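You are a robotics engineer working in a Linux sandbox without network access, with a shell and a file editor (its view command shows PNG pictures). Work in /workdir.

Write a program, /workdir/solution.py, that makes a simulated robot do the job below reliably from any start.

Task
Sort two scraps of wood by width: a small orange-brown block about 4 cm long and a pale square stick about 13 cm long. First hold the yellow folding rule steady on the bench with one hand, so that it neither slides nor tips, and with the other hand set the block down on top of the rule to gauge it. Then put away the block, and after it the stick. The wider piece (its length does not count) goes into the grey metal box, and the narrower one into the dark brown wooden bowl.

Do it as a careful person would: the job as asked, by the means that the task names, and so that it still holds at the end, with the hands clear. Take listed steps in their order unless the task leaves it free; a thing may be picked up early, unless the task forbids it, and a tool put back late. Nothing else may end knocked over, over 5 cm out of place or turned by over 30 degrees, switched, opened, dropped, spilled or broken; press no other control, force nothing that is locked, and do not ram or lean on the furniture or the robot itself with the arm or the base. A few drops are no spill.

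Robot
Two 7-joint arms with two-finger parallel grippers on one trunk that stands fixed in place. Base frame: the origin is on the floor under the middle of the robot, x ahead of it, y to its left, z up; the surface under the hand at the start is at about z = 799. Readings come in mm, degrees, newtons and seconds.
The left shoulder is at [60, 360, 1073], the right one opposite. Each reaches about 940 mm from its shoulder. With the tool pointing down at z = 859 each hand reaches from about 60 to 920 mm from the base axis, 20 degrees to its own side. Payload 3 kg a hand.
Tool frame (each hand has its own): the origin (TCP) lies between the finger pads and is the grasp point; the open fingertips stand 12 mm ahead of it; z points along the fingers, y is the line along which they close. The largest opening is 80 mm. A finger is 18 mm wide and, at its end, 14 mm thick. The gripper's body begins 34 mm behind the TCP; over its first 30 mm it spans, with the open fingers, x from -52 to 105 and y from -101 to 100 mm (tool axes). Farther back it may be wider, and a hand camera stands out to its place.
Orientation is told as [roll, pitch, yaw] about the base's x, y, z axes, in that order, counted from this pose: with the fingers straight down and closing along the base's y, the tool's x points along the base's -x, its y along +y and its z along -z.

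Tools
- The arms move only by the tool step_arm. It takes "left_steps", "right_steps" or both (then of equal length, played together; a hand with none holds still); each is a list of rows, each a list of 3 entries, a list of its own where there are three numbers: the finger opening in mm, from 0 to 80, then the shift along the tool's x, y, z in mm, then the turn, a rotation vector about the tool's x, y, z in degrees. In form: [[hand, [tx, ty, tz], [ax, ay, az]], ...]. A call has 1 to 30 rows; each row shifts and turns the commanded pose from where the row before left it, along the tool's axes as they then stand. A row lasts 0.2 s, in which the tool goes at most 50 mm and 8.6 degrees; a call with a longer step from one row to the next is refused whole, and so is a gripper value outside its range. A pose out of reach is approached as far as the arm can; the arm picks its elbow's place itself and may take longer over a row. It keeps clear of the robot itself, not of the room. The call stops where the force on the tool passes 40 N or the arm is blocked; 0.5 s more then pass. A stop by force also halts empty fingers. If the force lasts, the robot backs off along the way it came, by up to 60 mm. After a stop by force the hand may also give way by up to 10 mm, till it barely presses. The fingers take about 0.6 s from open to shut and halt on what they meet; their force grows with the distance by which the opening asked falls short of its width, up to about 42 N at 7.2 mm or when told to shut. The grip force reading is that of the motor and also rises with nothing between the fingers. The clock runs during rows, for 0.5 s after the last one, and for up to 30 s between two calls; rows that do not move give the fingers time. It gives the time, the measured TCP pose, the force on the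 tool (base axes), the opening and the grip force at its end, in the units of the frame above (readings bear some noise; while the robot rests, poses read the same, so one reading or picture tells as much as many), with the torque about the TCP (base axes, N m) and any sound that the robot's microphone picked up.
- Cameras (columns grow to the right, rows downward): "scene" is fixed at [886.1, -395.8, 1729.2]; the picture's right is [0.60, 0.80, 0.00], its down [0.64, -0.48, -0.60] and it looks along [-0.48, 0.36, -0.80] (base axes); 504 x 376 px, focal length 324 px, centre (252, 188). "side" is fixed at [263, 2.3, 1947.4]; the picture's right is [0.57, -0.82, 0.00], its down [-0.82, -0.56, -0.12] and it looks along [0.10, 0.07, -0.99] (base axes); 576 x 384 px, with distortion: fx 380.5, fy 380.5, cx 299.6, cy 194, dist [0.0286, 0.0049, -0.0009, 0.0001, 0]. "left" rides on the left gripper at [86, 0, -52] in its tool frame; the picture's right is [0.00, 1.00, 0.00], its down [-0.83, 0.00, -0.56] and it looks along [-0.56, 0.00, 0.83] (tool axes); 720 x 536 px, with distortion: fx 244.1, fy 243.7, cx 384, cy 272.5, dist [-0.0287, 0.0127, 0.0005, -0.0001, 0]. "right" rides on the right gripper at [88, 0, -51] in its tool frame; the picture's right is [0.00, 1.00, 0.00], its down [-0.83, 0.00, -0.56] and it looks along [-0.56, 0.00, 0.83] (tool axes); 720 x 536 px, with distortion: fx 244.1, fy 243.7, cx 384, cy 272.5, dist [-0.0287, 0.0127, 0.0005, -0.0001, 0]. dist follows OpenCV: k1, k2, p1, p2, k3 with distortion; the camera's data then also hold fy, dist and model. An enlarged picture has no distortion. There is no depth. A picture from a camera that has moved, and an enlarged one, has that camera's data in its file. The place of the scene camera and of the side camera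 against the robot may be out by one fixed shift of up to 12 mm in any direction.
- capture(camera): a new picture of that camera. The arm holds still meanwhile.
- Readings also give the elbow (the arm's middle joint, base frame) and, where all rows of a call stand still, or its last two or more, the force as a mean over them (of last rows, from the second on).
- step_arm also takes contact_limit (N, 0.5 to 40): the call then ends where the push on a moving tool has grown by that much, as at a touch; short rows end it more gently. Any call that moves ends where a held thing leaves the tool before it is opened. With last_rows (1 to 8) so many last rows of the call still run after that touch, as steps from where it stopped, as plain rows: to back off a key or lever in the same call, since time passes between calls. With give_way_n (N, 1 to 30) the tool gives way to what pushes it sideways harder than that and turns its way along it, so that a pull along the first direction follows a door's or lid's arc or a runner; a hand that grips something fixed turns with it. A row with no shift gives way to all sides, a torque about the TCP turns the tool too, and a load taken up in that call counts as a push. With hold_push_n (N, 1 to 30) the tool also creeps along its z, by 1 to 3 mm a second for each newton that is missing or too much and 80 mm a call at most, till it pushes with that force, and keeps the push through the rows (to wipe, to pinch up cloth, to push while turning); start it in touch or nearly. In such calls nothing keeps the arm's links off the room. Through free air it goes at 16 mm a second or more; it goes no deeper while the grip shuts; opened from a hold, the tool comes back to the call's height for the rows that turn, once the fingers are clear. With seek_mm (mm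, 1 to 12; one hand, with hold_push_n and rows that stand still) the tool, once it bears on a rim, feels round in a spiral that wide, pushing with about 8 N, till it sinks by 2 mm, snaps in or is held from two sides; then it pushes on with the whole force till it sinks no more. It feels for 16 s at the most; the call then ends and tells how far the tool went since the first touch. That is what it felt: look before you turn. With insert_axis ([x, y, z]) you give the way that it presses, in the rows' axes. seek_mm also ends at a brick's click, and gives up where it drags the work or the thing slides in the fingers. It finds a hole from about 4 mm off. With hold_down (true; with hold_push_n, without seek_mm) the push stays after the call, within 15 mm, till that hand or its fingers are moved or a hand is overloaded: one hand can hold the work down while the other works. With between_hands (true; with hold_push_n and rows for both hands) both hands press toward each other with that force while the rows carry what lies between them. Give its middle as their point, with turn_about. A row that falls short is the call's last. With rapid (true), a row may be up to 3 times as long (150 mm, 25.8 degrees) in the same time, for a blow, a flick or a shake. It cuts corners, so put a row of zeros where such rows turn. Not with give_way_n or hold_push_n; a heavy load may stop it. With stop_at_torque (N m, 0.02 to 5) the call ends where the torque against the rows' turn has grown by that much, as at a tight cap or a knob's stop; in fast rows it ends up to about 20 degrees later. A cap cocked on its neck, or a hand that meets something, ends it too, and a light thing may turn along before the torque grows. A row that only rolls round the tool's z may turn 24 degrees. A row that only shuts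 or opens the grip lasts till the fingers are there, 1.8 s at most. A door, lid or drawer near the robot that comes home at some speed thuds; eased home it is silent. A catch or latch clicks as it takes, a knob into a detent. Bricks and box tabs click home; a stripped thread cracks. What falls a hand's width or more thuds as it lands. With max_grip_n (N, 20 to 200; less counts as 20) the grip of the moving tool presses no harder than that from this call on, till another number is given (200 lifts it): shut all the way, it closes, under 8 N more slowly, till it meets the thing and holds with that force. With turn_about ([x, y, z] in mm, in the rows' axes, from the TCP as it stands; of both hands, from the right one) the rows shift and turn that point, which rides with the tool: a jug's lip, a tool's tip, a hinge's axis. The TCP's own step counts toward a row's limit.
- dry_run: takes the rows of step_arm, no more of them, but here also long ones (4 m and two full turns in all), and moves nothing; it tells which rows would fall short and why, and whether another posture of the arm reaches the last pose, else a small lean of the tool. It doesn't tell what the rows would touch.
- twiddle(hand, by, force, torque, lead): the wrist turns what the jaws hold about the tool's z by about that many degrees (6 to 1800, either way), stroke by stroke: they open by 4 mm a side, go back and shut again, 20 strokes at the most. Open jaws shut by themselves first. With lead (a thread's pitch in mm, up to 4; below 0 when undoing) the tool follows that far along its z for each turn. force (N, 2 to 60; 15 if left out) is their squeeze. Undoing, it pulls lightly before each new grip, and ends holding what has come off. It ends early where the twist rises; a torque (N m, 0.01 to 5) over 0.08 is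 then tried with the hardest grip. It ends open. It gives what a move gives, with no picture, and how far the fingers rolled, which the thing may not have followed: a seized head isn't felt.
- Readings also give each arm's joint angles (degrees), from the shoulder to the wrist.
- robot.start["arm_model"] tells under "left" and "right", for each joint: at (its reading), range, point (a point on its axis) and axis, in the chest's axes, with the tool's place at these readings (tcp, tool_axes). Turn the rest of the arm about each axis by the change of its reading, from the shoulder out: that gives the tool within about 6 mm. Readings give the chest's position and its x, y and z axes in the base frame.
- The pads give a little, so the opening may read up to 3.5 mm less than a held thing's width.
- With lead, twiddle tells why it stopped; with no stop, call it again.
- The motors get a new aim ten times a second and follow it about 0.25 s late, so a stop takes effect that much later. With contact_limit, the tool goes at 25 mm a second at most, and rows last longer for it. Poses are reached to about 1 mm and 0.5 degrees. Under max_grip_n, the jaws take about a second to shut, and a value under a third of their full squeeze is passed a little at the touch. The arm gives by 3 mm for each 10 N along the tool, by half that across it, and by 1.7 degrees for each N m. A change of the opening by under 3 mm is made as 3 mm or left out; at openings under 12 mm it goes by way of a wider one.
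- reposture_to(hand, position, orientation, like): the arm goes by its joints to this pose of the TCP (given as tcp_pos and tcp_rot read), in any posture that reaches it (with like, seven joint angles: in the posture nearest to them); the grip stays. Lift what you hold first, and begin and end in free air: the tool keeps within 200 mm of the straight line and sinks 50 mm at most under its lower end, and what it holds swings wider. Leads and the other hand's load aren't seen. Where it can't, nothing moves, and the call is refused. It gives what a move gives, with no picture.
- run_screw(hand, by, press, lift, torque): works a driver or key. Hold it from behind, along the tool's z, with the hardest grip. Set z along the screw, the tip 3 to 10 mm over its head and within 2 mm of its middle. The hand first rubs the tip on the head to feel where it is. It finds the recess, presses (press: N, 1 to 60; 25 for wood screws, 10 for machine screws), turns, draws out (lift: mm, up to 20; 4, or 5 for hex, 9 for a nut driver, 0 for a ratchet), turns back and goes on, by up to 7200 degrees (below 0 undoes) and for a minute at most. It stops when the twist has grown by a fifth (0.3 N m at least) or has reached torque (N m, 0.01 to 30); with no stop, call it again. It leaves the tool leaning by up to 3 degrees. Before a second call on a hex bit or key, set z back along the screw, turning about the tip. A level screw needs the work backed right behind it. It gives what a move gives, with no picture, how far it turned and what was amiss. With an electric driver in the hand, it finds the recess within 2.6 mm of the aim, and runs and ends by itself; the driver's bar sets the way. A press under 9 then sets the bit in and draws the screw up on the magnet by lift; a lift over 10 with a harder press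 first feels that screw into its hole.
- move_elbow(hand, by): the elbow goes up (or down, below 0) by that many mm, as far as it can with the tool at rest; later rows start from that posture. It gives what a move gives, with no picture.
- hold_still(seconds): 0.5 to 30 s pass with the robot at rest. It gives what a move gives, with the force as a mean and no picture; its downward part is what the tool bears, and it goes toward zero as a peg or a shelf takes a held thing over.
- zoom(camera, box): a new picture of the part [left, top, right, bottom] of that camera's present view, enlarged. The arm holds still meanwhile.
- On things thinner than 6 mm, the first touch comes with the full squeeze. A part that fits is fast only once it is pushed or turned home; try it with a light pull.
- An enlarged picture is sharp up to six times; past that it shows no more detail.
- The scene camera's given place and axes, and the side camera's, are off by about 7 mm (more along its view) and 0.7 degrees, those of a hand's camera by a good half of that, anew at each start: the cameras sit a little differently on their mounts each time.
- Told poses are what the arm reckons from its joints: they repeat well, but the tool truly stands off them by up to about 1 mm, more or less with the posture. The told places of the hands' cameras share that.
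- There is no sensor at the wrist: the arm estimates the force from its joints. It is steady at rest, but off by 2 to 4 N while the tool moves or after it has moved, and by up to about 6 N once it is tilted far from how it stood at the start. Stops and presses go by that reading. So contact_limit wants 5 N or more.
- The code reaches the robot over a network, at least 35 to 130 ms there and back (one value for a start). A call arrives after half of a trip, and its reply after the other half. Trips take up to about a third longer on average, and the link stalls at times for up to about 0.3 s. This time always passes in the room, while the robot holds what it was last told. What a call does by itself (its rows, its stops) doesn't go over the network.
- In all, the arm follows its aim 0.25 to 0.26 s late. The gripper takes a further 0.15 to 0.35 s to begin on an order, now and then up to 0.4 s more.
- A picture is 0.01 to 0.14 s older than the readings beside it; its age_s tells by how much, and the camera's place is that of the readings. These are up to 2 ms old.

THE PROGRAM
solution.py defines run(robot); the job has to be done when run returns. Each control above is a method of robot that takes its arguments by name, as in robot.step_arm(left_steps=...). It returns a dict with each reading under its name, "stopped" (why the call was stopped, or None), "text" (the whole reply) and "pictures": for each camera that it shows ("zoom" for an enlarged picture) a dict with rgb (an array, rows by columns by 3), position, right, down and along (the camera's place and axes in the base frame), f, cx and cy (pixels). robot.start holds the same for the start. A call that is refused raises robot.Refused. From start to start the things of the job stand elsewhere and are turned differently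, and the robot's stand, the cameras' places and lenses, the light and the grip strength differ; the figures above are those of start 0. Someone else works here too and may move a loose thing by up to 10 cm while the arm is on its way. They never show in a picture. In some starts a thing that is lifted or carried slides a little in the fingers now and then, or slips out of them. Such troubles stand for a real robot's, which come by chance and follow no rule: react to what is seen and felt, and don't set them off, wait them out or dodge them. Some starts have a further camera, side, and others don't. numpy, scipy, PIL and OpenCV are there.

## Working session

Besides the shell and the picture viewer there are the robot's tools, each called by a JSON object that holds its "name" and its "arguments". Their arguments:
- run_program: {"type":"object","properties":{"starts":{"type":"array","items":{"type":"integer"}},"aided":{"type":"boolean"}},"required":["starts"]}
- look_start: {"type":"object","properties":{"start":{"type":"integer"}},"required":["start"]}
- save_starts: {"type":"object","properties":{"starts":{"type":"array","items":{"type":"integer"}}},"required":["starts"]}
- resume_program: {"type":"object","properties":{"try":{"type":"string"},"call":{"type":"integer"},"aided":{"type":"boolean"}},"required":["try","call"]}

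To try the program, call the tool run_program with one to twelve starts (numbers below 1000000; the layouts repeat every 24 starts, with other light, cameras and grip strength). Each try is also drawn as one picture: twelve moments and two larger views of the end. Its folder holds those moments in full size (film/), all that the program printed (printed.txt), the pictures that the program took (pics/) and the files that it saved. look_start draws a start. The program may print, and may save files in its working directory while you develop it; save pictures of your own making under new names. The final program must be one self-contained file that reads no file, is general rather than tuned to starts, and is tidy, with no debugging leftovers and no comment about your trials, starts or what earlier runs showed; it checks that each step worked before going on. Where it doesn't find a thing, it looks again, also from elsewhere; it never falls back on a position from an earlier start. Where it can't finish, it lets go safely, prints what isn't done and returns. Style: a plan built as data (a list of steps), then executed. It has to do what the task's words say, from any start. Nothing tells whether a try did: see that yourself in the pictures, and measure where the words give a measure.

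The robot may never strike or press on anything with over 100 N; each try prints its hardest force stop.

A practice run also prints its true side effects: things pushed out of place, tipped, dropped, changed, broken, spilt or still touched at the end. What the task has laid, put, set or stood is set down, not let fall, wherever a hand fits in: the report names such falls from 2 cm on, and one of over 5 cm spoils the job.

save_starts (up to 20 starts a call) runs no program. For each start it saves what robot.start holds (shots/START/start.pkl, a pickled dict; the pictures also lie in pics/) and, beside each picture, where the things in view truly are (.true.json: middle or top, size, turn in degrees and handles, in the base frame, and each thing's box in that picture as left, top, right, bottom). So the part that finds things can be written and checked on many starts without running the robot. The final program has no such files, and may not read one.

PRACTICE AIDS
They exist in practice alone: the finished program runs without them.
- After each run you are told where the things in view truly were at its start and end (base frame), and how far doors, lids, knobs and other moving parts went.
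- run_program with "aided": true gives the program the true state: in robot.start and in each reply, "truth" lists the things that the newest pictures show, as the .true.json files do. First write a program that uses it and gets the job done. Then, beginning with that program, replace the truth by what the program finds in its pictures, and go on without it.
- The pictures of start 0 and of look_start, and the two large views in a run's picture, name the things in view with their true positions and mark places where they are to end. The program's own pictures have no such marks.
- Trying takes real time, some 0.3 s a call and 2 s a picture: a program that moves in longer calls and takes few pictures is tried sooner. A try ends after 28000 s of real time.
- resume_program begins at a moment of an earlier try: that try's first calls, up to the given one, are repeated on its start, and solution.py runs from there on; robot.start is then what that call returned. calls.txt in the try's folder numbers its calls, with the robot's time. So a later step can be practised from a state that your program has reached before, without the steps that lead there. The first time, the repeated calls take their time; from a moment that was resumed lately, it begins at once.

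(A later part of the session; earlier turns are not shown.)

```bash
cd /workdir; cat > tr.py <<'E'
import pickle, json, glob, sys
def truth(s):
    T={}
    for f in glob.glob(f'shots/{s}/pics/*.true.json'):
        for t in json.load(open(f))['things']:
            T.setdefault(t['name'],dict(t,cams=[]))['cams'].append(f.split('_')[-1].split('.')[0])
    return T
def start(s): return pickle.load(open(f'shots/{s}/start.pkl','rb'))
if __name__=='__main__':
  for s in map(int,sys.argv[1:]):
    d=start(s);T=truth(s)
    print(s,'L',d['left_tcp_pos'],d['left_tcp_rot'],'R',d['right_tcp_pos'],d['right_tcp_rot'],'chest',d['chest position'],{c:(p['rgb'].shape[:2],p['f']) for c,p in d['pictures'].items()})
    for n in sorted(T):
        t=T[n]
        if 'size' in t: print('    %-16s'%n,t['centre'],t['size'],t['yaw'],t['tilt'],t['foot_top_z'],t['cams'])
E
python3 tr.py $(seq 0 19)
```

```text
0 L [540.2, 385.8, 1179.9] [0.0, 0.0, 0.1] R [406.3, -61.7, 1100.8] [0.0, 0.0, -0.1] chest [0.1, 0.0, 1073.0] {'scene': ((376, 504), 324.2), 'right': ((536, 720), 244.1), 'left': ((536, 720), 244.1), 'side': ((384, 576), 380.5)}
    ash pen blank    [730.0, -166.0, 809.0] [130.0, 20.0, 20.0] 128.0 0 [799.0, 819.0] ['side', 'scene', 'right', 'left']
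    folding rule     [398.0, 105.0, 816.0] [235.0, 17.0, 34.0] 105.0 0 [799.0, 833.0] ['side', 'scene', 'right', 'left']
    offcut tray      [376.0, 468.0, 829.0] [200.0, 140.0, 60.0] -92.0 0 [799.0, 859.0] ['side', 'scene', 'right', 'left']
    skew scraper     [755.0, 327.0, 817.0] [380.0, 37.0, 37.0] 89.0 9 [794.0, 839.0] ['side', 'scene', 'right', 'left']
    walnut bowl      [492.0, -318.0, 830.0] [169.0, 165.0, 62.0] 110.0 0 [799.0, 861.0] ['side', 'scene', 'right', 'left']
    wood offcut      [615.0, 299.0, 811.0] [42.0, 28.0, 24.0] -146.0 0 [799.0, 823.0] ['side', 'scene', 'right', 'left']
1 L [643.4, 241.6, 1162.4] [0.0, 0.0, 0.0] R [609.2, -256.0, 1118.6] [0.0, 0.0, 0.0] chest [-0.0, 0.0, 1073.0] {'scene': ((376, 504), 356.5), 'right': ((536, 720), 244.1), 'left': ((536, 720), 244.1), 'side': ((384, 576), 523.4)}
    ash pen blank    [671.0, -161.0, 809.0] [130.0, 20.0, 20.0] 0.0 0 [799.0, 819.0] ['side', 'scene', 'right', 'left']
    dovetail scraper [775.0, 323.0, 816.0] [422.0, 37.0, 37.0] 94.0 9 [794.0, 838.0] ['side', 'scene', 'right', 'left']
    felt buffer      [804.0, -147.0, 823.0] [60.0, 60.0, 48.0] -87.0 0 [799.0, 847.0] ['side', 'scene', 'right', 'left']
    finishing oil bottle [912.0, -196.0, 878.0] [56.0, 56.0, 158.0] -87.0 0 [799.0, 957.0] ['side', 'scene', 'right', 'left']
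    folding rule     [513.0, -70.0, 816.0] [235.0, 17.0, 34.0] -110.0 0 [799.0, 833.0] ['side', 'scene', 'right', 'left']
    moisture meter   [737.0, -296.0, 810.0] [129.0, 48.0, 22.0] 3.0 0 [799.0, 821.0] ['side', 'scene', 'right', 'left']
    oak bowl         [765.0, -429.0, 827.0] [169.0, 165.0, 57.0] -87.0 0 [799.0, 856.0] ['side', 'scene', 'right', 'left']
    offcut tray      [401.0, 239.0, 829.0] [200.0, 140.0, 60.0] -109.0 0 [799.0, 859.0] ['side', 'scene', 'right', 'left']
    oil bottle cap   [912.0, -196.0, 952.0] [30.0, 30.0, 16.0] -87.0 0 [944.0, 960.0] ['side', 'scene', 'right', 'left']
    oil cup          [877.0, -283.0, 821.0] [80.0, 78.0, 45.0] -87.0 0 [799.0, 844.0] ['side', 'scene', 'right', 'left']
    skew scraper     [708.0, 359.0, 816.0] [380.0, 37.0, 37.0] 91.0 9 [794.0, 838.0] ['side', 'scene', 'right', 'left']
    walnut bowl      [461.0, -328.0, 830.0] [169.0, 165.0, 62.0] 118.0 0 [799.0, 861.0] ['side', 'scene', 'right', 'left']
    wood offcut      [616.0, 179.0, 811.0] [42.0, 28.0, 24.0] 90.0 0 [799.0, 823.0] ['side', 'scene', 'right', 'left']
2 L [639.0, 107.4, 1102.6] [0.0, 0.0, 0.0] R [458.8, -234.1, 1135.7] [0.0, 0.0, -0.1] chest [-0.1, 0.1, 1073.0] {'scene': ((376, 504), 391.3), 'right': ((536, 720), 244.1), 'left': ((536, 720), 244.1), 'side': ((384, 576), 358.4)}
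    ash pen blank    [661.0, -181.0, 815.0] [130.0, 20.0, 20.0] 87.0 0 [805.0, 825.0] ['side', 'scene', 'right', 'left']
    dovetail scraper [794.0, 234.0, 823.0] [422.0, 37.0, 37.0] 92.0 9 [800.0, 845.0] ['side', 'scene', 'right', 'left']
    folding rule     [491.0, -187.0, 822.0] [235.0, 17.0, 34.0] 83.0 0 [805.0, 839.0] ['side', 'scene', 'right', 'left']
    moisture meter   [733.0, -383.0, 816.0] [129.0, 48.0, 22.0] 1.0 0 [805.0, 827.0] ['side', 'scene', 'right', 'left']
    offcut tray      [384.0, 489.0, 835.0] [200.0, 140.0, 60.0] 108.0 0 [805.0, 865.0] ['side', 'scene', 'right', 'left']
    pencil           [826.0, 4.0, 809.0] [170.0, 8.0, 8.0] 87.0 0 [805.0, 813.0] ['side', 'scene', 'right', 'left']
    skew scraper     [728.0, 272.0, 823.0] [380.0, 37.0, 37.0] 89.0 9 [800.0, 845.0] ['side', 'scene', 'right', 'left']
    walnut bowl      [414.0, -497.0, 836.0] [169.0, 165.0, 62.0] -15.0 0 [805.0, 867.0] ['side', 'scene', 'right', 'left']
    wood offcut      [732.0, 23.0, 817.0] [42.0, 28.0, 24.0] 60.0 0 [805.0, 829.0] ['side', 'scene', 'right', 'left']
3 L [560.7, 390.0, 1121.9] [-0.1, -0.1, -0.1] R [623.6, -135.7, 1139.5] [0.0, 0.0, 0.0] chest [-0.1, -0.1, 1073.0] {'scene': ((376, 504), 516.5), 'right': ((536, 720), 244.1), 'left': ((536, 720), 244.1), 'side': ((384, 576), 297.6)}
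    ash pen blank    [615.0, -115.0, 811.0] [130.0, 20.0, 20.0] -14.0 0 [801.0, 821.0] ['side', 'scene', 'right', 'left']
    dovetail scraper [817.0, 276.0, 819.0] [422.0, 37.0, 37.0] 94.0 9 [797.0, 841.0] ['side', 'scene', 'right', 'left']
    felt buffer      [840.0, -194.0, 825.0] [60.0, 60.0, 48.0] -87.0 0 [801.0, 849.0] ['side', 'scene', 'right', 'left']
    folding rule     [477.0, 108.0, 818.0] [235.0, 17.0, 34.0] -33.0 0 [801.0, 835.0] ['side', 'scene', 'right', 'left']
    moisture meter   [771.0, -343.0, 812.0] [129.0, 48.0, 22.0] 3.0 0 [801.0, 823.0] ['side', 'scene', 'right', 'left']
    offcut tray      [438.0, 575.0, 831.0] [200.0, 140.0, 60.0] -162.0 0 [801.0, 861.0] ['side', 'scene', 'right', 'left']
    oil bottle cap   [948.0, -245.0, 955.0] [30.0, 30.0, 16.0] -87.0 0 [947.0, 963.0] ['side', 'scene', 'right', 'left']
    skew scraper     [751.0, 313.0, 819.0] [380.0, 37.0, 37.0] 91.0 9 [797.0, 841.0] ['side', 'scene', 'right', 'left']
    walnut bowl      [513.0, -338.0, 832.0] [169.0, 165.0, 62.0] 56.0 0 [801.0, 863.0] ['side', 'scene', 'right', 'left']
    wood offcut      [652.0, 180.0, 813.0] [42.0, 28.0, 24.0] 38.0 0 [801.0, 825.0] ['side', 'scene', 'right', 'left']
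4 L [557.6, 241.7, 1097.5] [0.0, 0.0, -0.1] R [649.5, -259.7, 1118.4] [0.0, 0.0, 0.0] chest [-0.1, -0.2, 1073.1] {'scene': ((376, 504), 414.6), 'right': ((536, 720), 244.1), 'left': ((536, 720), 244.1), 'side': ((384, 576), 523.4)}
    ash pen blank    [588.0, -191.0, 812.0] [130.0, 20.0, 20.0] 38.0 0 [802.0, 822.0] ['side', 'scene', 'right', 'left']
    dovetail scraper [827.0, 161.0, 819.0] [422.0, 37.0, 37.0] 85.0 9 [797.0, 842.0] ['side', 'scene', 'right', 'left']
    felt buffer      [778.0, -308.0, 826.0] [60.0, 60.0, 48.0] -96.0 0 [802.0, 850.0] ['side', 'scene', 'right', 'left']
    finishing oil bottle [876.0, -374.0, 881.0] [56.0, 56.0, 158.0] -96.0 0 [802.0, 960.0] ['side', 'scene', 'right', 'left']
    folding rule     [421.0, 20.0, 819.0] [235.0, 17.0, 34.0] -120.0 0 [802.0, 836.0] ['side', 'scene', 'right', 'left']
    moisture meter   [687.0, -443.0, 813.0] [129.0, 48.0, 22.0] -6.0 0 [802.0, 824.0] ['side', 'scene', 'right', 'left']
    offcut tray      [444.0, 382.0, 832.0] [200.0, 140.0, 60.0] 38.0 0 [802.0, 862.0] ['side', 'scene', 'right', 'left']
    oil bottle cap   [876.0, -374.0, 955.0] [30.0, 30.0, 16.0] -96.0 0 [947.0, 963.0] ['side', 'scene', 'right', 'left']
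    oil cup          [827.0, -454.0, 825.0] [80.0, 78.0, 45.0] -96.0 0 [802.0, 847.0] ['side', 'scene', 'right', 'left']
    pencil           [829.0, -72.0, 806.0] [170.0, 8.0, 8.0] 80.0 0 [802.0, 810.0] ['side', 'scene', 'right', 'left']
    skew scraper     [767.0, 207.0, 820.0] [380.0, 37.0, 37.0] 82.0 9 [797.0, 842.0] ['side', 'scene', 'right', 'left']
    walnut bowl      [365.0, -299.0, 833.0] [169.0, 165.0, 62.0] -174.0 0 [802.0, 864.0] ['side', 'scene', 'right', 'left']
    wood offcut      [613.0, 227.0, 814.0] [42.0, 28.0, 24.0] 23.0 0 [802.0, 826.0] ['side', 'scene', 'right', 'left']
5 L [658.3, 195.5, 1146.8] [0.0, -0.1, 0.0] R [502.5, -352.5, 1148.3] [0.0, 0.0, 0.0] chest [0.0, -0.0, 1073.1] {'scene': ((376, 504), 386.4), 'right': ((536, 720), 244.1), 'left': ((536, 720), 244.1), 'side': ((384, 576), 503.8)}
    ash pen blank    [631.0, -293.0, 819.0] [130.0, 20.0, 20.0] -106.0 0 [809.0, 829.0] ['side', 'scene', 'right', 'left']
    dovetail scraper [887.0, 163.0, 826.0] [422.0, 37.0, 37.0] 87.0 9 [804.0, 848.0] ['side', 'scene', 'right', 'left']
    folding rule     [445.0, -128.0, 826.0] [235.0, 17.0, 34.0] 140.0 0 [809.0, 843.0] ['side', 'scene', 'right', 'left']
    moisture meter   [775.0, -447.0, 820.0] [129.0, 48.0, 22.0] -4.0 0 [809.0, 831.0] ['side', 'scene', 'right', 'left']
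    offcut tray      [583.0, 391.0, 839.0] [200.0, 140.0, 60.0] 78.0 0 [809.0, 869.0] ['side', 'scene', 'right', 'left']
    skew scraper     [825.0, 206.0, 826.0] [380.0, 37.0, 37.0] 84.0 9 [804.0, 848.0] ['side', 'scene', 'right', 'left']
    walnut bowl      [458.0, -456.0, 840.0] [169.0, 165.0, 62.0] 36.0 0 [809.0, 871.0] ['side', 'scene', 'right', 'left']
    wood offcut      [694.0, 226.0, 821.0] [42.0, 28.0, 24.0] -159.0 0 [809.0, 833.0] ['side', 'scene', 'right', 'left']
6 L [564.7, 412.9, 1073.6] [-0.1, 0.0, 0.0] R [590.9, -200.0, 1133.0] [0.0, 0.0, 0.0] chest [-0.1, 0.0, 1073.1] {'scene': ((376, 504), 473.5), 'right': ((536, 720), 244.1), 'left': ((536, 720), 244.1), 'side': ((384, 576), 423.0)}
    ash pen blank    [779.0, -187.0, 809.0] [130.0, 20.0, 20.0] -86.0 0 [799.0, 819.0] ['side', 'scene', 'right', 'left']
    dovetail scraper [824.0, 261.0, 817.0] [422.0, 37.0, 37.0] 95.0 9 [794.0, 839.0] ['side', 'scene', 'right', 'left']
    felt buffer      [857.0, -209.0, 823.0] [60.0, 60.0, 48.0] -86.0 0 [799.0, 847.0] ['side', 'scene', 'right', 'left']
    folding rule     [431.0, 35.0, 816.0] [235.0, 17.0, 34.0] 71.0 0 [799.0, 833.0] ['side', 'scene', 'right', 'left']
    moisture meter   [792.0, -358.0, 810.0] [129.0, 48.0, 22.0] 4.0 0 [799.0, 821.0] ['side', 'scene', 'right', 'left']
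    offcut tray      [415.0, 392.0, 829.0] [200.0, 140.0, 60.0] 137.0 0 [799.0, 859.0] ['side', 'scene', 'right', 'left']
    oil bottle cap   [966.0, -256.0, 953.0] [30.0, 30.0, 16.0] -86.0 0 [945.0, 961.0] ['side', 'scene', 'right', 'left']
    skew scraper     [757.0, 296.0, 817.0] [380.0, 37.0, 37.0] 92.0 9 [794.0, 839.0] ['side', 'scene', 'right', 'left']
    walnut bowl      [529.0, -302.0, 830.0] [169.0, 165.0, 62.0] -11.0 0 [799.0, 861.0] ['side', 'scene', 'right', 'left']
    wood offcut      [603.0, 508.0, 811.0] [42.0, 28.0, 24.0] 147.0 0 [799.0, 823.0] ['side', 'scene', 'right', 'left']
7 L [563.7, 114.1, 1119.8] [0.1, -0.1, -0.1] R [484.5, -249.2, 1169.3] [0.0, 0.0, 0.0] chest [0.0, -0.0, 1073.2] {'scene': ((376, 504), 516.5), 'right': ((536, 720), 244.1), 'left': ((536, 720), 244.1), 'side': ((384, 576), 478.9)}
    ash pen blank    [660.0, -253.0, 817.0] [130.0, 20.0, 20.0] -3.0 0 [807.0, 827.0] ['side', 'scene', 'right', 'left']
    folding rule     [463.0, -53.0, 824.0] [235.0, 17.0, 34.0] 161.0 0 [807.0, 841.0] ['side', 'scene', 'right', 'left']
    offcut tray      [591.0, 246.0, 837.0] [200.0, 140.0, 60.0] -128.0 0 [807.0, 867.0] ['side', 'scene', 'right', 'left']
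    skew scraper     [808.0, 325.0, 825.0] [380.0, 37.0, 37.0] 90.0 9 [802.0, 847.0] ['side', 'scene', 'right', 'left']
    walnut bowl      [547.0, -449.0, 838.0] [169.0, 165.0, 62.0] 96.0 0 [807.0, 869.0] ['side', 'scene', 'right', 'left']
    wood offcut      [660.0, -34.0, 819.0] [42.0, 28.0, 24.0] 1.0 0 [807.0, 831.0] ['side', 'scene', 'right', 'left']
8 L [432.4, 276.4, 1102.3] [-0.2, 0.0, 0.1] R [538.3, -205.5, 1142.9] [0.0, 0.0, 0.0] chest [-0.3, 0.1, 1072.8] {'scene': ((376, 504), 406.8), 'right': ((536, 720), 244.1), 'left': ((536, 720), 244.1), 'side': ((384, 576), 386.3)}
    ash pen blank    [718.0, -204.0, 807.0] [130.0, 20.0, 20.0] -112.0 0 [797.0, 817.0] ['side', 'scene', 'right', 'left']
    felt buffer      [820.0, -209.0, 821.0] [60.0, 60.0, 48.0] -89.0 0 [797.0, 845.0] ['side', 'scene', 'right', 'left']
    folding rule     [353.0, 194.0, 814.0] [235.0, 17.0, 34.0] 91.0 0 [797.0, 831.0] ['side', 'scene', 'right', 'left']
    moisture meter   [746.0, -355.0, 808.0] [129.0, 48.0, 22.0] 1.0 0 [797.0, 819.0] ['side', 'scene', 'right', 'left']
    offcut tray      [376.0, 537.0, 827.0] [200.0, 140.0, 60.0] -109.0 0 [797.0, 857.0] ['side', 'scene', 'right', 'left']
    oil bottle cap   [925.0, -262.0, 951.0] [30.0, 30.0, 16.0] -89.0 0 [943.0, 959.0] ['side', 'scene', 'right', 'left']
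    skew scraper     [746.0, 301.0, 815.0] [380.0, 37.0, 37.0] 89.0 9 [792.0, 837.0] ['side', 'scene', 'right', 'left']
    walnut bowl      [444.0, -485.0, 828.0] [169.0, 165.0, 62.0] -59.0 0 [797.0, 859.0] ['side', 'scene', 'right', 'left']
    wood offcut      [648.0, 56.0, 809.0] [42.0, 28.0, 24.0] 50.0 0 [797.0, 821.0] ['side', 'scene', 'right', 'left']
9 L [542.8, 207.7, 1145.8] [0.0, 0.1, 0.0] R [529.4, -199.5, 1111.8] [0.0, 0.0, 0.0] chest [-0.0, -0.0, 1072.9] {'scene': ((376, 504), 516.5), 'right': ((536, 720), 244.1), 'left': ((536, 720), 244.1), 'side': ((384, 576), 523.4)}
    ash pen blank    [697.0, -245.0, 812.0] [130.0, 20.0, 20.0] 158.0 0 [802.0, 822.0] ['side', 'scene', 'right', 'left']
    folding rule     [430.0, -130.0, 819.0] [235.0, 17.0, 34.0] -67.0 0 [802.0, 836.0] ['side', 'scene', 'right', 'left']
    moisture meter   [817.0, -352.0, 813.0] [129.0, 48.0, 22.0] 4.0 0 [802.0, 824.0] ['side', 'scene', 'right', 'left']
    offcut tray      [430.0, 462.0, 832.0] [200.0, 140.0, 60.0] -145.0 0 [802.0, 862.0] ['side', 'scene', 'right', 'left']
    skew scraper     [784.0, 303.0, 819.0] [380.0, 37.0, 37.0] 92.0 9 [797.0, 841.0] ['side', 'scene', 'right', 'left']
    walnut bowl      [536.0, -455.0, 833.0] [169.0, 165.0, 62.0] -92.0 0 [802.0, 864.0] ['side', 'scene', 'right', 'left']
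    wood offcut      [686.0, 323.0, 814.0] [42.0, 28.0, 24.0] 8.0 0 [802.0, 826.0] ['side', 'scene', 'right', 'left']
10 L [551.7, 263.1, 1094.8] [0.1, 0.0, 0.1] R [641.9, -239.5, 1134.4] [0.1, 0.0, 0.1] chest [-0.0, 0.1, 1073.1] {'scene': ((376, 504), 443.8), 'right': ((536, 720), 244.1), 'left': ((536, 720), 244.1), 'side': ((384, 576), 487.5)}
    ash pen blank    [689.0, -148.0, 801.0] [130.0, 20.0, 20.0] 79.0 0 [791.0, 811.0] ['side', 'scene', 'right', 'left']
    dovetail scraper [785.0, 267.0, 808.0] [422.0, 37.0, 37.0] 92.0 9 [786.0, 830.0] ['side', 'scene', 'right', 'left']
    felt buffer      [797.0, -204.0, 815.0] [60.0, 60.0, 48.0] -89.0 0 [791.0, 839.0] ['side', 'scene', 'right', 'left']
    finishing oil bottle [903.0, -256.0, 870.0] [56.0, 56.0, 158.0] -89.0 0 [791.0, 949.0] ['side', 'scene', 'right', 'left']
    folding rule     [434.0, 121.0, 808.0] [235.0, 17.0, 34.0] 46.0 0 [791.0, 825.0] ['side', 'scene', 'right', 'left']
    moisture meter   [725.0, -350.0, 802.0] [129.0, 48.0, 22.0] 1.0 0 [791.0, 813.0] ['side', 'scene', 'right', 'left']
    oak bowl         [749.0, -485.0, 819.0] [169.0, 165.0, 57.0] -89.0 0 [791.0, 848.0] ['side', 'scene', 'right', 'left']
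    offcut tray      [394.0, 420.0, 821.0] [200.0, 140.0, 60.0] 155.0 0 [791.0, 851.0] ['side', 'scene', 'right', 'left']
    oil bottle cap   [903.0, -256.0, 944.0] [30.0, 30.0, 16.0] -89.0 0 [936.0, 952.0] ['side', 'scene', 'right', 'left']
    oil cup          [865.0, -342.0, 813.0] [80.0, 78.0, 45.0] -89.0 0 [791.0, 836.0] ['side', 'scene', 'right', 'left']
    skew scraper     [719.0, 305.0, 808.0] [380.0, 37.0, 37.0] 89.0 9 [786.0, 830.0] ['side', 'scene', 'right', 'left']
    walnut bowl      [422.0, -243.0, 822.0] [169.0, 165.0, 62.0] 79.0 0 [791.0, 853.0] ['side', 'scene', 'right', 'left']
    wood offcut      [572.0, 123.0, 803.0] [42.0, 28.0, 24.0] 33.0 0 [791.0, 815.0] ['side', 'scene', 'right', 'left']
11 L [484.7, 20.8, 1143.8] [0.1, 0.1, 0.1] R [512.1, -422.3, 1135.3] [-0.1, -0.1, 0.1] chest [0.1, -0.1, 1072.9] {'scene': ((376, 504), 353.0), 'right': ((536, 720), 244.1), 'left': ((536, 720), 244.1), 'side': ((384, 576), 523.4)}
    ash pen blank    [568.0, -398.0, 801.0] [130.0, 20.0, 20.0] -122.0 0 [791.0, 811.0] ['side', 'scene', 'right', 'left']
    folding rule     [415.0, -153.0, 808.0] [235.0, 17.0, 34.0] 57.0 0 [791.0, 825.0] ['side', 'scene', 'right', 'left']
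    moisture meter   [715.0, -443.0, 802.0] [129.0, 48.0, 22.0] -2.0 0 [791.0, 813.0] ['side', 'scene', 'right', 'left']
    oak bowl         [731.0, -578.0, 819.0] [169.0, 165.0, 57.0] -92.0 0 [791.0, 848.0] ['side', 'scene', 'right', 'left']
    offcut tray      [429.0, 158.0, 821.0] [200.0, 140.0, 60.0] -83.0 0 [791.0, 851.0] ['side', 'scene', 'right', 'left']
    oil bottle cap   [898.0, -358.0, 944.0] [30.0, 30.0, 16.0] -92.0 0 [936.0, 952.0] ['side', 'scene', 'right', 'left']
    paint brush      [562.0, -693.0, 797.0] [176.0, 41.0, 13.0] -90.0 0 [791.0, 804.0] ['side', 'scene', 'right', 'left']
    walnut bowl      [417.0, -375.0, 822.0] [169.0, 165.0, 62.0] 94.0 0 [791.0, 853.0] ['side', 'scene', 'right', 'left']
    wood offcut      [600.0, -109.0, 803.0] [42.0, 28.0, 24.0] 65.0 0 [791.0, 815.0] ['side', 'scene', 'right', 'left']
12 L [633.6, 273.8, 1126.1] [0.0, 0.0, -0.1] R [477.6, -244.6, 1163.7] [0.0, 0.0, 0.0] chest [0.1, 0.0, 1073.1] {'scene': ((376, 504), 385.5), 'right': ((536, 720), 244.1), 'left': ((536, 720), 244.1), 'side': ((384, 576), 523.4)}
    ash pen blank    [572.0, -181.0, 819.0] [130.0, 20.0, 20.0] -8.0 0 [809.0, 829.0] ['side', 'scene', 'right', 'left']
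    dovetail scraper [815.0, 163.0, 827.0] [422.0, 37.0, 37.0] 84.0 9 [805.0, 849.0] ['side', 'scene', 'right', 'left']
    felt buffer      [763.0, -305.0, 833.0] [60.0, 60.0, 48.0] -97.0 0 [809.0, 857.0] ['side', 'scene', 'right', 'left']
    folding rule     [374.0, -17.0, 826.0] [235.0, 17.0, 34.0] -51.0 0 [809.0, 843.0] ['side', 'scene', 'right', 'left']
    moisture meter   [672.0, -441.0, 820.0] [129.0, 48.0, 22.0] -7.0 0 [809.0, 831.0] ['side', 'scene', 'right', 'left']
    offcut tray      [441.0, 408.0, 839.0] [200.0, 140.0, 60.0] -38.0 0 [809.0, 869.0] ['side', 'scene', 'right', 'left']
    skew scraper     [755.0, 209.0, 827.0] [380.0, 37.0, 37.0] 81.0 9 [805.0, 849.0] ['side', 'scene', 'right', 'left']
    walnut bowl      [377.0, -385.0, 840.0] [169.0, 165.0, 62.0] 15.0 0 [809.0, 871.0] ['side', 'scene', 'right', 'left']
    wood offcut      [571.0, -16.0, 821.0] [42.0, 28.0, 24.0] 73.0 0 [809.0, 833.0] ['side', 'scene', 'right', 'left']
13 L [580.9, 153.2, 1144.0] [-0.1, -0.1, 0.0] R [584.8, -280.5, 1117.3] [0.0, 0.0, 0.0] chest [0.1, 0.1, 1073.3] {'scene': ((376, 504), 516.5), 'right': ((536, 720), 244.1), 'left': ((536, 720), 244.1), 'side': ((384, 576), 523.4)}
    ash pen blank    [672.0, -189.0, 811.0] [130.0, 20.0, 20.0] -24.0 0 [801.0, 821.0] ['side', 'scene', 'right', 'left']
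    dovetail scraper [813.0, 154.0, 818.0] [422.0, 37.0, 37.0] 85.0 9 [796.0, 840.0] ['side', 'scene', 'right', 'left']
    felt buffer      [769.0, -315.0, 825.0] [60.0, 60.0, 48.0] -96.0 0 [801.0, 849.0] ['side', 'scene', 'right', 'left']
    finishing oil bottle [868.0, -380.0, 880.0] [56.0, 56.0, 158.0] -96.0 0 [801.0, 959.0] ['side', 'scene', 'right', 'left']
    folding rule     [369.0, -45.0, 818.0] [235.0, 17.0, 34.0] 107.0 0 [801.0, 835.0] ['side', 'scene', 'right', 'left']
    moisture meter   [680.0, -452.0, 812.0] [129.0, 48.0, 22.0] -6.0 0 [801.0, 823.0] ['side', 'scene', 'right', 'left']
    oak bowl         [687.0, -588.0, 829.0] [169.0, 165.0, 57.0] -96.0 0 [801.0, 858.0] ['side', 'scene', 'right', 'left']
    offcut tray      [560.0, 257.0, 831.0] [200.0, 140.0, 60.0] -19.0 0 [801.0, 861.0] ['side', 'scene', 'right', 'left']
    oil bottle cap   [868.0, -380.0, 954.0] [30.0, 30.0, 16.0] -96.0 0 [946.0, 962.0] ['side', 'scene', 'right', 'left']
    oil cup          [820.0, -461.0, 823.0] [80.0, 78.0, 45.0] -96.0 0 [801.0, 846.0] ['side', 'scene', 'right', 'left']
    skew scraper     [753.0, 199.0, 818.0] [380.0, 37.0, 37.0] 82.0 9 [796.0, 840.0] ['side', 'scene', 'right', 'left']
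    walnut bowl      [432.0, -301.0, 832.0] [169.0, 165.0, 62.0] -173.0 0 [801.0, 863.0] ['side', 'scene', 'right', 'left']
    wood offcut      [612.0, 95.0, 813.0] [42.0, 28.0, 24.0] 2.0 0 [801.0, 825.0] ['side', 'scene', 'right', 'left']
14 L [550.5, 353.8, 1140.7] [0.0, 0.0, 0.0] R [671.2, -141.5, 1159.9] [0.0, 0.0, 0.0] chest [-0.1, 0.1, 1073.0] {'scene': ((376, 504), 516.5), 'right': ((536, 720), 244.1), 'left': ((536, 720), 244.1), 'side': ((384, 576), 501.2)}
    ash pen blank    [607.0, -185.0, 811.0] [130.0, 20.0, 20.0] -3.0 0 [801.0, 821.0] ['side', 'scene', 'right', 'left']
    dovetail scraper [788.0, 259.0, 818.0] [422.0, 37.0, 37.0] 93.0 9 [796.0, 840.0] ['side', 'scene', 'right', 'left']
    felt buffer      [804.0, -212.0, 825.0] [60.0, 60.0, 48.0] -88.0 0 [801.0, 849.0] ['side', 'scene', 'right', 'left']
    finishing oil bottle [910.0, -264.0, 880.0] [56.0, 56.0, 158.0] -88.0 0 [801.0, 959.0] ['side', 'scene', 'right', 'left']
    folding rule     [376.0, 246.0, 818.0] [235.0, 17.0, 34.0] -167.0 0 [801.0, 835.0] ['side', 'scene', 'right', 'left']
    offcut tray      [526.0, 437.0, 831.0] [200.0, 140.0, 60.0] -97.0 0 [801.0, 861.0] ['side', 'scene', 'right', 'left']
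    oil bottle cap   [910.0, -264.0, 954.0] [30.0, 30.0, 16.0] -88.0 0 [946.0, 962.0] ['side', 'scene', 'right', 'left']
    skew scraper     [722.0, 296.0, 818.0] [380.0, 37.0, 37.0] 90.0 9 [796.0, 840.0] ['side', 'scene', 'right', 'left']
    walnut bowl      [403.0, -313.0, 832.0] [169.0, 165.0, 62.0] 126.0 0 [801.0, 863.0] ['side', 'scene', 'right', 'left']
    wood offcut      [547.0, 89.0, 813.0] [42.0, 28.0, 24.0] -132.0 0 [801.0, 825.0] ['side', 'scene', 'right', 'left']
15 L [660.8, 211.7, 1142.0] [0.0, 0.0, 0.0] R [474.9, -289.2, 1089.5] [0.0, 0.1, 0.0] chest [0.1, 0.1, 1073.1] {'scene': ((376, 504), 367.1), 'right': ((536, 720), 244.1), 'left': ((536, 720), 244.1), 'side': ((384, 576), 459.8)}
    ash pen blank    [631.0, -395.0, 805.0] [130.0, 20.0, 20.0] 84.0 0 [795.0, 815.0] ['side', 'scene', 'right', 'left']
    dovetail scraper [806.0, 292.0, 813.0] [422.0, 37.0, 37.0] 96.0 9 [791.0, 835.0] ['side', 'scene', 'right', 'left']
    folding rule     [493.0, -6.0, 812.0] [235.0, 17.0, 34.0] 150.0 0 [795.0, 829.0] ['side', 'scene', 'right', 'left']
    moisture meter   [788.0, -328.0, 806.0] [129.0, 48.0, 22.0] 5.0 0 [795.0, 817.0] ['side', 'scene', 'right', 'left']
    offcut tray      [449.0, 227.0, 825.0] [200.0, 140.0, 60.0] 75.0 0 [795.0, 855.0] ['side', 'scene', 'right', 'left']
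    pencil           [854.0, 65.0, 799.0] [170.0, 8.0, 8.0] 91.0 0 [795.0, 803.0] ['side', 'scene', 'right', 'left']
    skew scraper     [738.0, 326.0, 813.0] [380.0, 37.0, 37.0] 93.0 9 [791.0, 835.0] ['side', 'scene', 'right', 'left']
    walnut bowl      [492.0, -445.0, 826.0] [169.0, 165.0, 62.0] 0.0 0 [795.0, 857.0] ['side', 'scene', 'right', 'left']
    wood offcut      [677.0, 88.0, 807.0] [42.0, 28.0, 24.0] 164.0 0 [795.0, 819.0] ['side', 'scene', 'right', 'left']
16 L [604.7, 248.9, 1136.6] [0.0, 0.0, 0.0] R [562.5, -237.7, 1131.9] [0.0, 0.0, 0.0] chest [-0.2, 0.1, 1073.0] {'scene': ((376, 504), 360.4), 'right': ((536, 720), 244.1), 'left': ((536, 720), 244.1), 'side': ((384, 576), 523.4)}
    ash pen blank    [697.0, -151.0, 814.0] [130.0, 20.0, 20.0] 95.0 0 [804.0, 824.0] ['side', 'scene', 'right', 'left']
    dovetail scraper [814.0, 340.0, 822.0] [422.0, 37.0, 37.0] 95.0 9 [800.0, 844.0] ['side', 'scene', 'right', 'left']
    felt buffer      [853.0, -129.0, 828.0] [60.0, 60.0, 48.0] -85.0 0 [804.0, 852.0] ['side', 'scene', 'right', 'left']
    folding rule     [477.0, 23.0, 821.0] [235.0, 17.0, 34.0] 162.0 0 [804.0, 838.0] ['side', 'scene', 'right', 'left']
    moisture meter   [789.0, -279.0, 815.0] [129.0, 48.0, 22.0] 5.0 0 [804.0, 826.0] ['side', 'scene', 'right', 'left']
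    oak bowl         [820.0, -412.0, 833.0] [169.0, 165.0, 57.0] -85.0 0 [804.0, 862.0] ['side', 'scene', 'right', 'left']
    offcut tray      [444.0, 315.0, 834.0] [200.0, 140.0, 60.0] 81.0 0 [804.0, 864.0] ['side', 'scene', 'right', 'left']
    oil bottle cap   [962.0, -175.0, 958.0] [30.0, 30.0, 16.0] -85.0 0 [950.0, 966.0] ['side', 'scene', 'right', 'left']
    pencil           [859.0, 112.0, 808.0] [170.0, 8.0, 8.0] 91.0 0 [804.0, 812.0] ['side', 'scene', 'right', 'left']
    skew scraper     [746.0, 375.0, 822.0] [380.0, 37.0, 37.0] 92.0 9 [800.0, 844.0] ['side', 'scene', 'right', 'left']
    walnut bowl      [460.0, -281.0, 835.0] [169.0, 165.0, 62.0] 134.0 0 [804.0, 866.0] ['side', 'scene', 'right', 'left']
    wood offcut      [585.0, 257.0, 816.0] [42.0, 28.0, 24.0] 140.0 0 [804.0, 828.0] ['side', 'scene', 'right', 'left']
17 L [539.1, 273.9, 1154.0] [0.0, 0.0, 0.0] R [538.9, -246.2, 1080.9] [0.0, 0.0, -0.1] chest [0.0, 0.3, 1073.1] {'scene': ((376, 504), 445.0), 'right': ((536, 720), 244.1), 'left': ((536, 720), 244.1), 'side': ((384, 576), 412.0)}
    ash pen blank    [602.0, -140.0, 814.0] [130.0, 20.0, 20.0] 156.0 0 [804.0, 824.0] ['side', 'scene', 'right', 'left']
    dovetail scraper [762.0, 357.0, 821.0] [422.0, 37.0, 37.0] 97.0 9 [799.0, 843.0] ['side', 'scene', 'right', 'left']
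    felt buffer      [814.0, -111.0, 828.0] [60.0, 60.0, 48.0] -84.0 0 [804.0, 852.0] ['side', 'scene', 'right', 'left']
    folding rule     [460.0, 32.0, 821.0] [235.0, 17.0, 34.0] 145.0 0 [804.0, 838.0] ['side', 'scene', 'right', 'left']
    moisture meter   [755.0, -264.0, 815.0] [129.0, 48.0, 22.0] 6.0 0 [804.0, 826.0] ['side', 'scene', 'right', 'left']
    oak bowl         [790.0, -396.0, 832.0] [169.0, 165.0, 57.0] -84.0 0 [804.0, 861.0] ['side', 'scene', 'right', 'left']
    offcut tray      [484.0, 394.0, 834.0] [200.0, 140.0, 60.0] 145.0 0 [804.0, 864.0] ['side', 'scene', 'right', 'left']
    oil bottle cap   [925.0, -155.0, 957.0] [30.0, 30.0, 16.0] -84.0 0 [949.0, 965.0] ['side', 'scene', 'right', 'left']
    oil cup          [894.0, -243.0, 826.0] [80.0, 78.0, 45.0] -84.0 0 [804.0, 849.0] ['side', 'scene', 'right', 'left']
    paint brush      [639.0, -533.0, 810.0] [176.0, 41.0, 13.0] -82.0 0 [804.0, 817.0] ['side', 'scene', 'right', 'left']
    skew scraper     [693.0, 389.0, 821.0] [380.0, 37.0, 37.0] 94.0 9 [799.0, 843.0] ['side', 'scene', 'right', 'left']
    walnut bowl      [483.0, -488.0, 835.0] [169.0, 165.0, 62.0] 92.0 0 [804.0, 866.0] ['side', 'scene', 'right', 'left']
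    wax tin lid      [718.0, -564.0, 835.0] [94.0, 94.0, 11.0] -84.0 0 [830.0, 841.0] ['side', 'scene', 'right', 'left']
    wood offcut      [622.0, 114.0, 816.0] [42.0, 28.0, 24.0] 133.0 0 [804.0, 828.0] ['side', 'scene', 'right', 'left']
18 L [477.4, 252.3, 1157.4] [0.0, 0.0, -0.1] R [551.1, -190.0, 1149.0] [0.0, 0.0, 0.0] chest [-0.1, 0.1, 1073.0] {'scene': ((376, 504), 352.7), 'right': ((536, 720), 244.1), 'left': ((536, 720), 244.1), 'side': ((384, 576), 405.6)}
    ash pen blank    [572.0, -213.0, 809.0] [130.0, 20.0, 20.0] 148.0 0 [799.0, 819.0] ['side', 'scene', 'right', 'left']
    felt buffer      [789.0, -205.0, 823.0] [60.0, 60.0, 48.0] -90.0 0 [799.0, 847.0] ['side', 'scene', 'right', 'left']
    finishing oil bottle [894.0, -259.0, 878.0] [56.0, 56.0, 158.0] -90.0 0 [799.0, 957.0] ['side', 'scene', 'right', 'left']
    folding rule     [378.0, 73.0, 816.0] [235.0, 17.0, 34.0] -7.0 0 [799.0, 833.0] ['side', 'scene', 'right', 'left']
    moisture meter   [714.0, -350.0, 810.0] [129.0, 48.0, 22.0] 0.0 0 [799.0, 821.0] ['side', 'scene', 'right', 'left']
    offcut tray      [449.0, 479.0, 829.0] [200.0, 140.0, 60.0] 158.0 0 [799.0, 859.0] ['side', 'scene', 'right', 'left']
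    oil bottle cap   [894.0, -259.0, 953.0] [30.0, 30.0, 16.0] -90.0 0 [945.0, 961.0] ['side', 'scene', 'right', 'left']
    skew scraper     [718.0, 305.0, 817.0] [380.0, 37.0, 37.0] 88.0 9 [795.0, 839.0] ['side', 'scene', 'right', 'left']
    walnut bowl      [414.0, -541.0, 830.0] [169.0, 165.0, 62.0] 128.0 0 [799.0, 861.0] ['side', 'scene', 'right', 'left']
    wood offcut      [576.0, 304.0, 811.0] [42.0, 28.0, 24.0] 52.0 0 [799.0, 823.0] ['side', 'scene', 'right', 'left']
19 L [546.5, 170.7, 1128.3] [0.0, 0.0, 0.0] R [474.1, -286.8, 1136.9] [0.0, 0.0, -0.1] chest [0.1, -0.1, 1072.9] {'scene': ((376, 504), 400.3), 'right': ((536, 720), 244.1), 'left': ((536, 720), 244.1), 'side': ((384, 576), 409.2)}
    ash pen blank    [704.0, -168.0, 806.0] [130.0, 20.0, 20.0] -168.0 0 [796.0, 816.0] ['side', 'scene', 'right', 'left']
    dovetail scraper [844.0, 195.0, 814.0] [422.0, 37.0, 37.0] 90.0 9 [792.0, 836.0] ['side', 'scene', 'right', 'left']
    folding rule     [449.0, -63.0, 813.0] [235.0, 17.0, 34.0] 173.0 0 [796.0, 830.0] ['side', 'scene', 'right', 'left']
    offcut tray      [473.0, 481.0, 826.0] [200.0, 140.0, 60.0] -84.0 0 [796.0, 856.0] ['side', 'scene', 'right', 'left']
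    skew scraper     [780.0, 236.0, 814.0] [380.0, 37.0, 37.0] 87.0 9 [792.0, 836.0] ['side', 'scene', 'right', 'left']
    walnut bowl      [403.0, -500.0, 827.0] [169.0, 165.0, 62.0] -16.0 0 [796.0, 858.0] ['side', 'scene', 'right', 'left']
    wood offcut      [721.0, -43.0, 808.0] [42.0, 28.0, 24.0] 141.0 0 [796.0, 820.0] ['side', 'scene', 'right', 'left']
```

```bash
cd /workdir; mkdir -p v; cat > mont.py <<'E'
import sys, cv2, numpy as np
from tr import *
def mont(ims, cols, out, scale=1):
    h=max(i.shape[0] for i in ims); w=max(i.shape[1] for i in ims)
    rows=(len(ims)+cols-1)//cols
    M=np.zeros((rows*h,cols*w,3),np.uint8)
    for k,i in enumerate(ims):
        M[k//cols*h:k//cols*h+i.shape[0],k%cols*w:k%cols*w+i.shape[1]]=i
    if scale!=1: M=cv2.resize(M,None,fx=scale,fy=scale,interpolation=cv2.INTER_AREA)
    cv2.imwrite(out,M[...,::-1])
if __name__=='__main__':
    ims=[]
    for s in map(int,sys.argv[3:]):
        d=start(s)
        for c in sys.argv[1].split(','):
            im=d['pictures'][c]['rgb'].copy()
            cv2.putText(im,f'{s} {c}',(5,25),0,0.8,(255,0,255),2)
            ims.append(im)
    mont(ims,int(sys.argv[2]),'v/m.png')
E
python3 mont.py right,left 2 1 2 3; cp v/m.png v/m1.png; python3 mont.py scene 4 $(seq 0 15); cp v/m.png v/m2.png
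```

```text
(no output)
```

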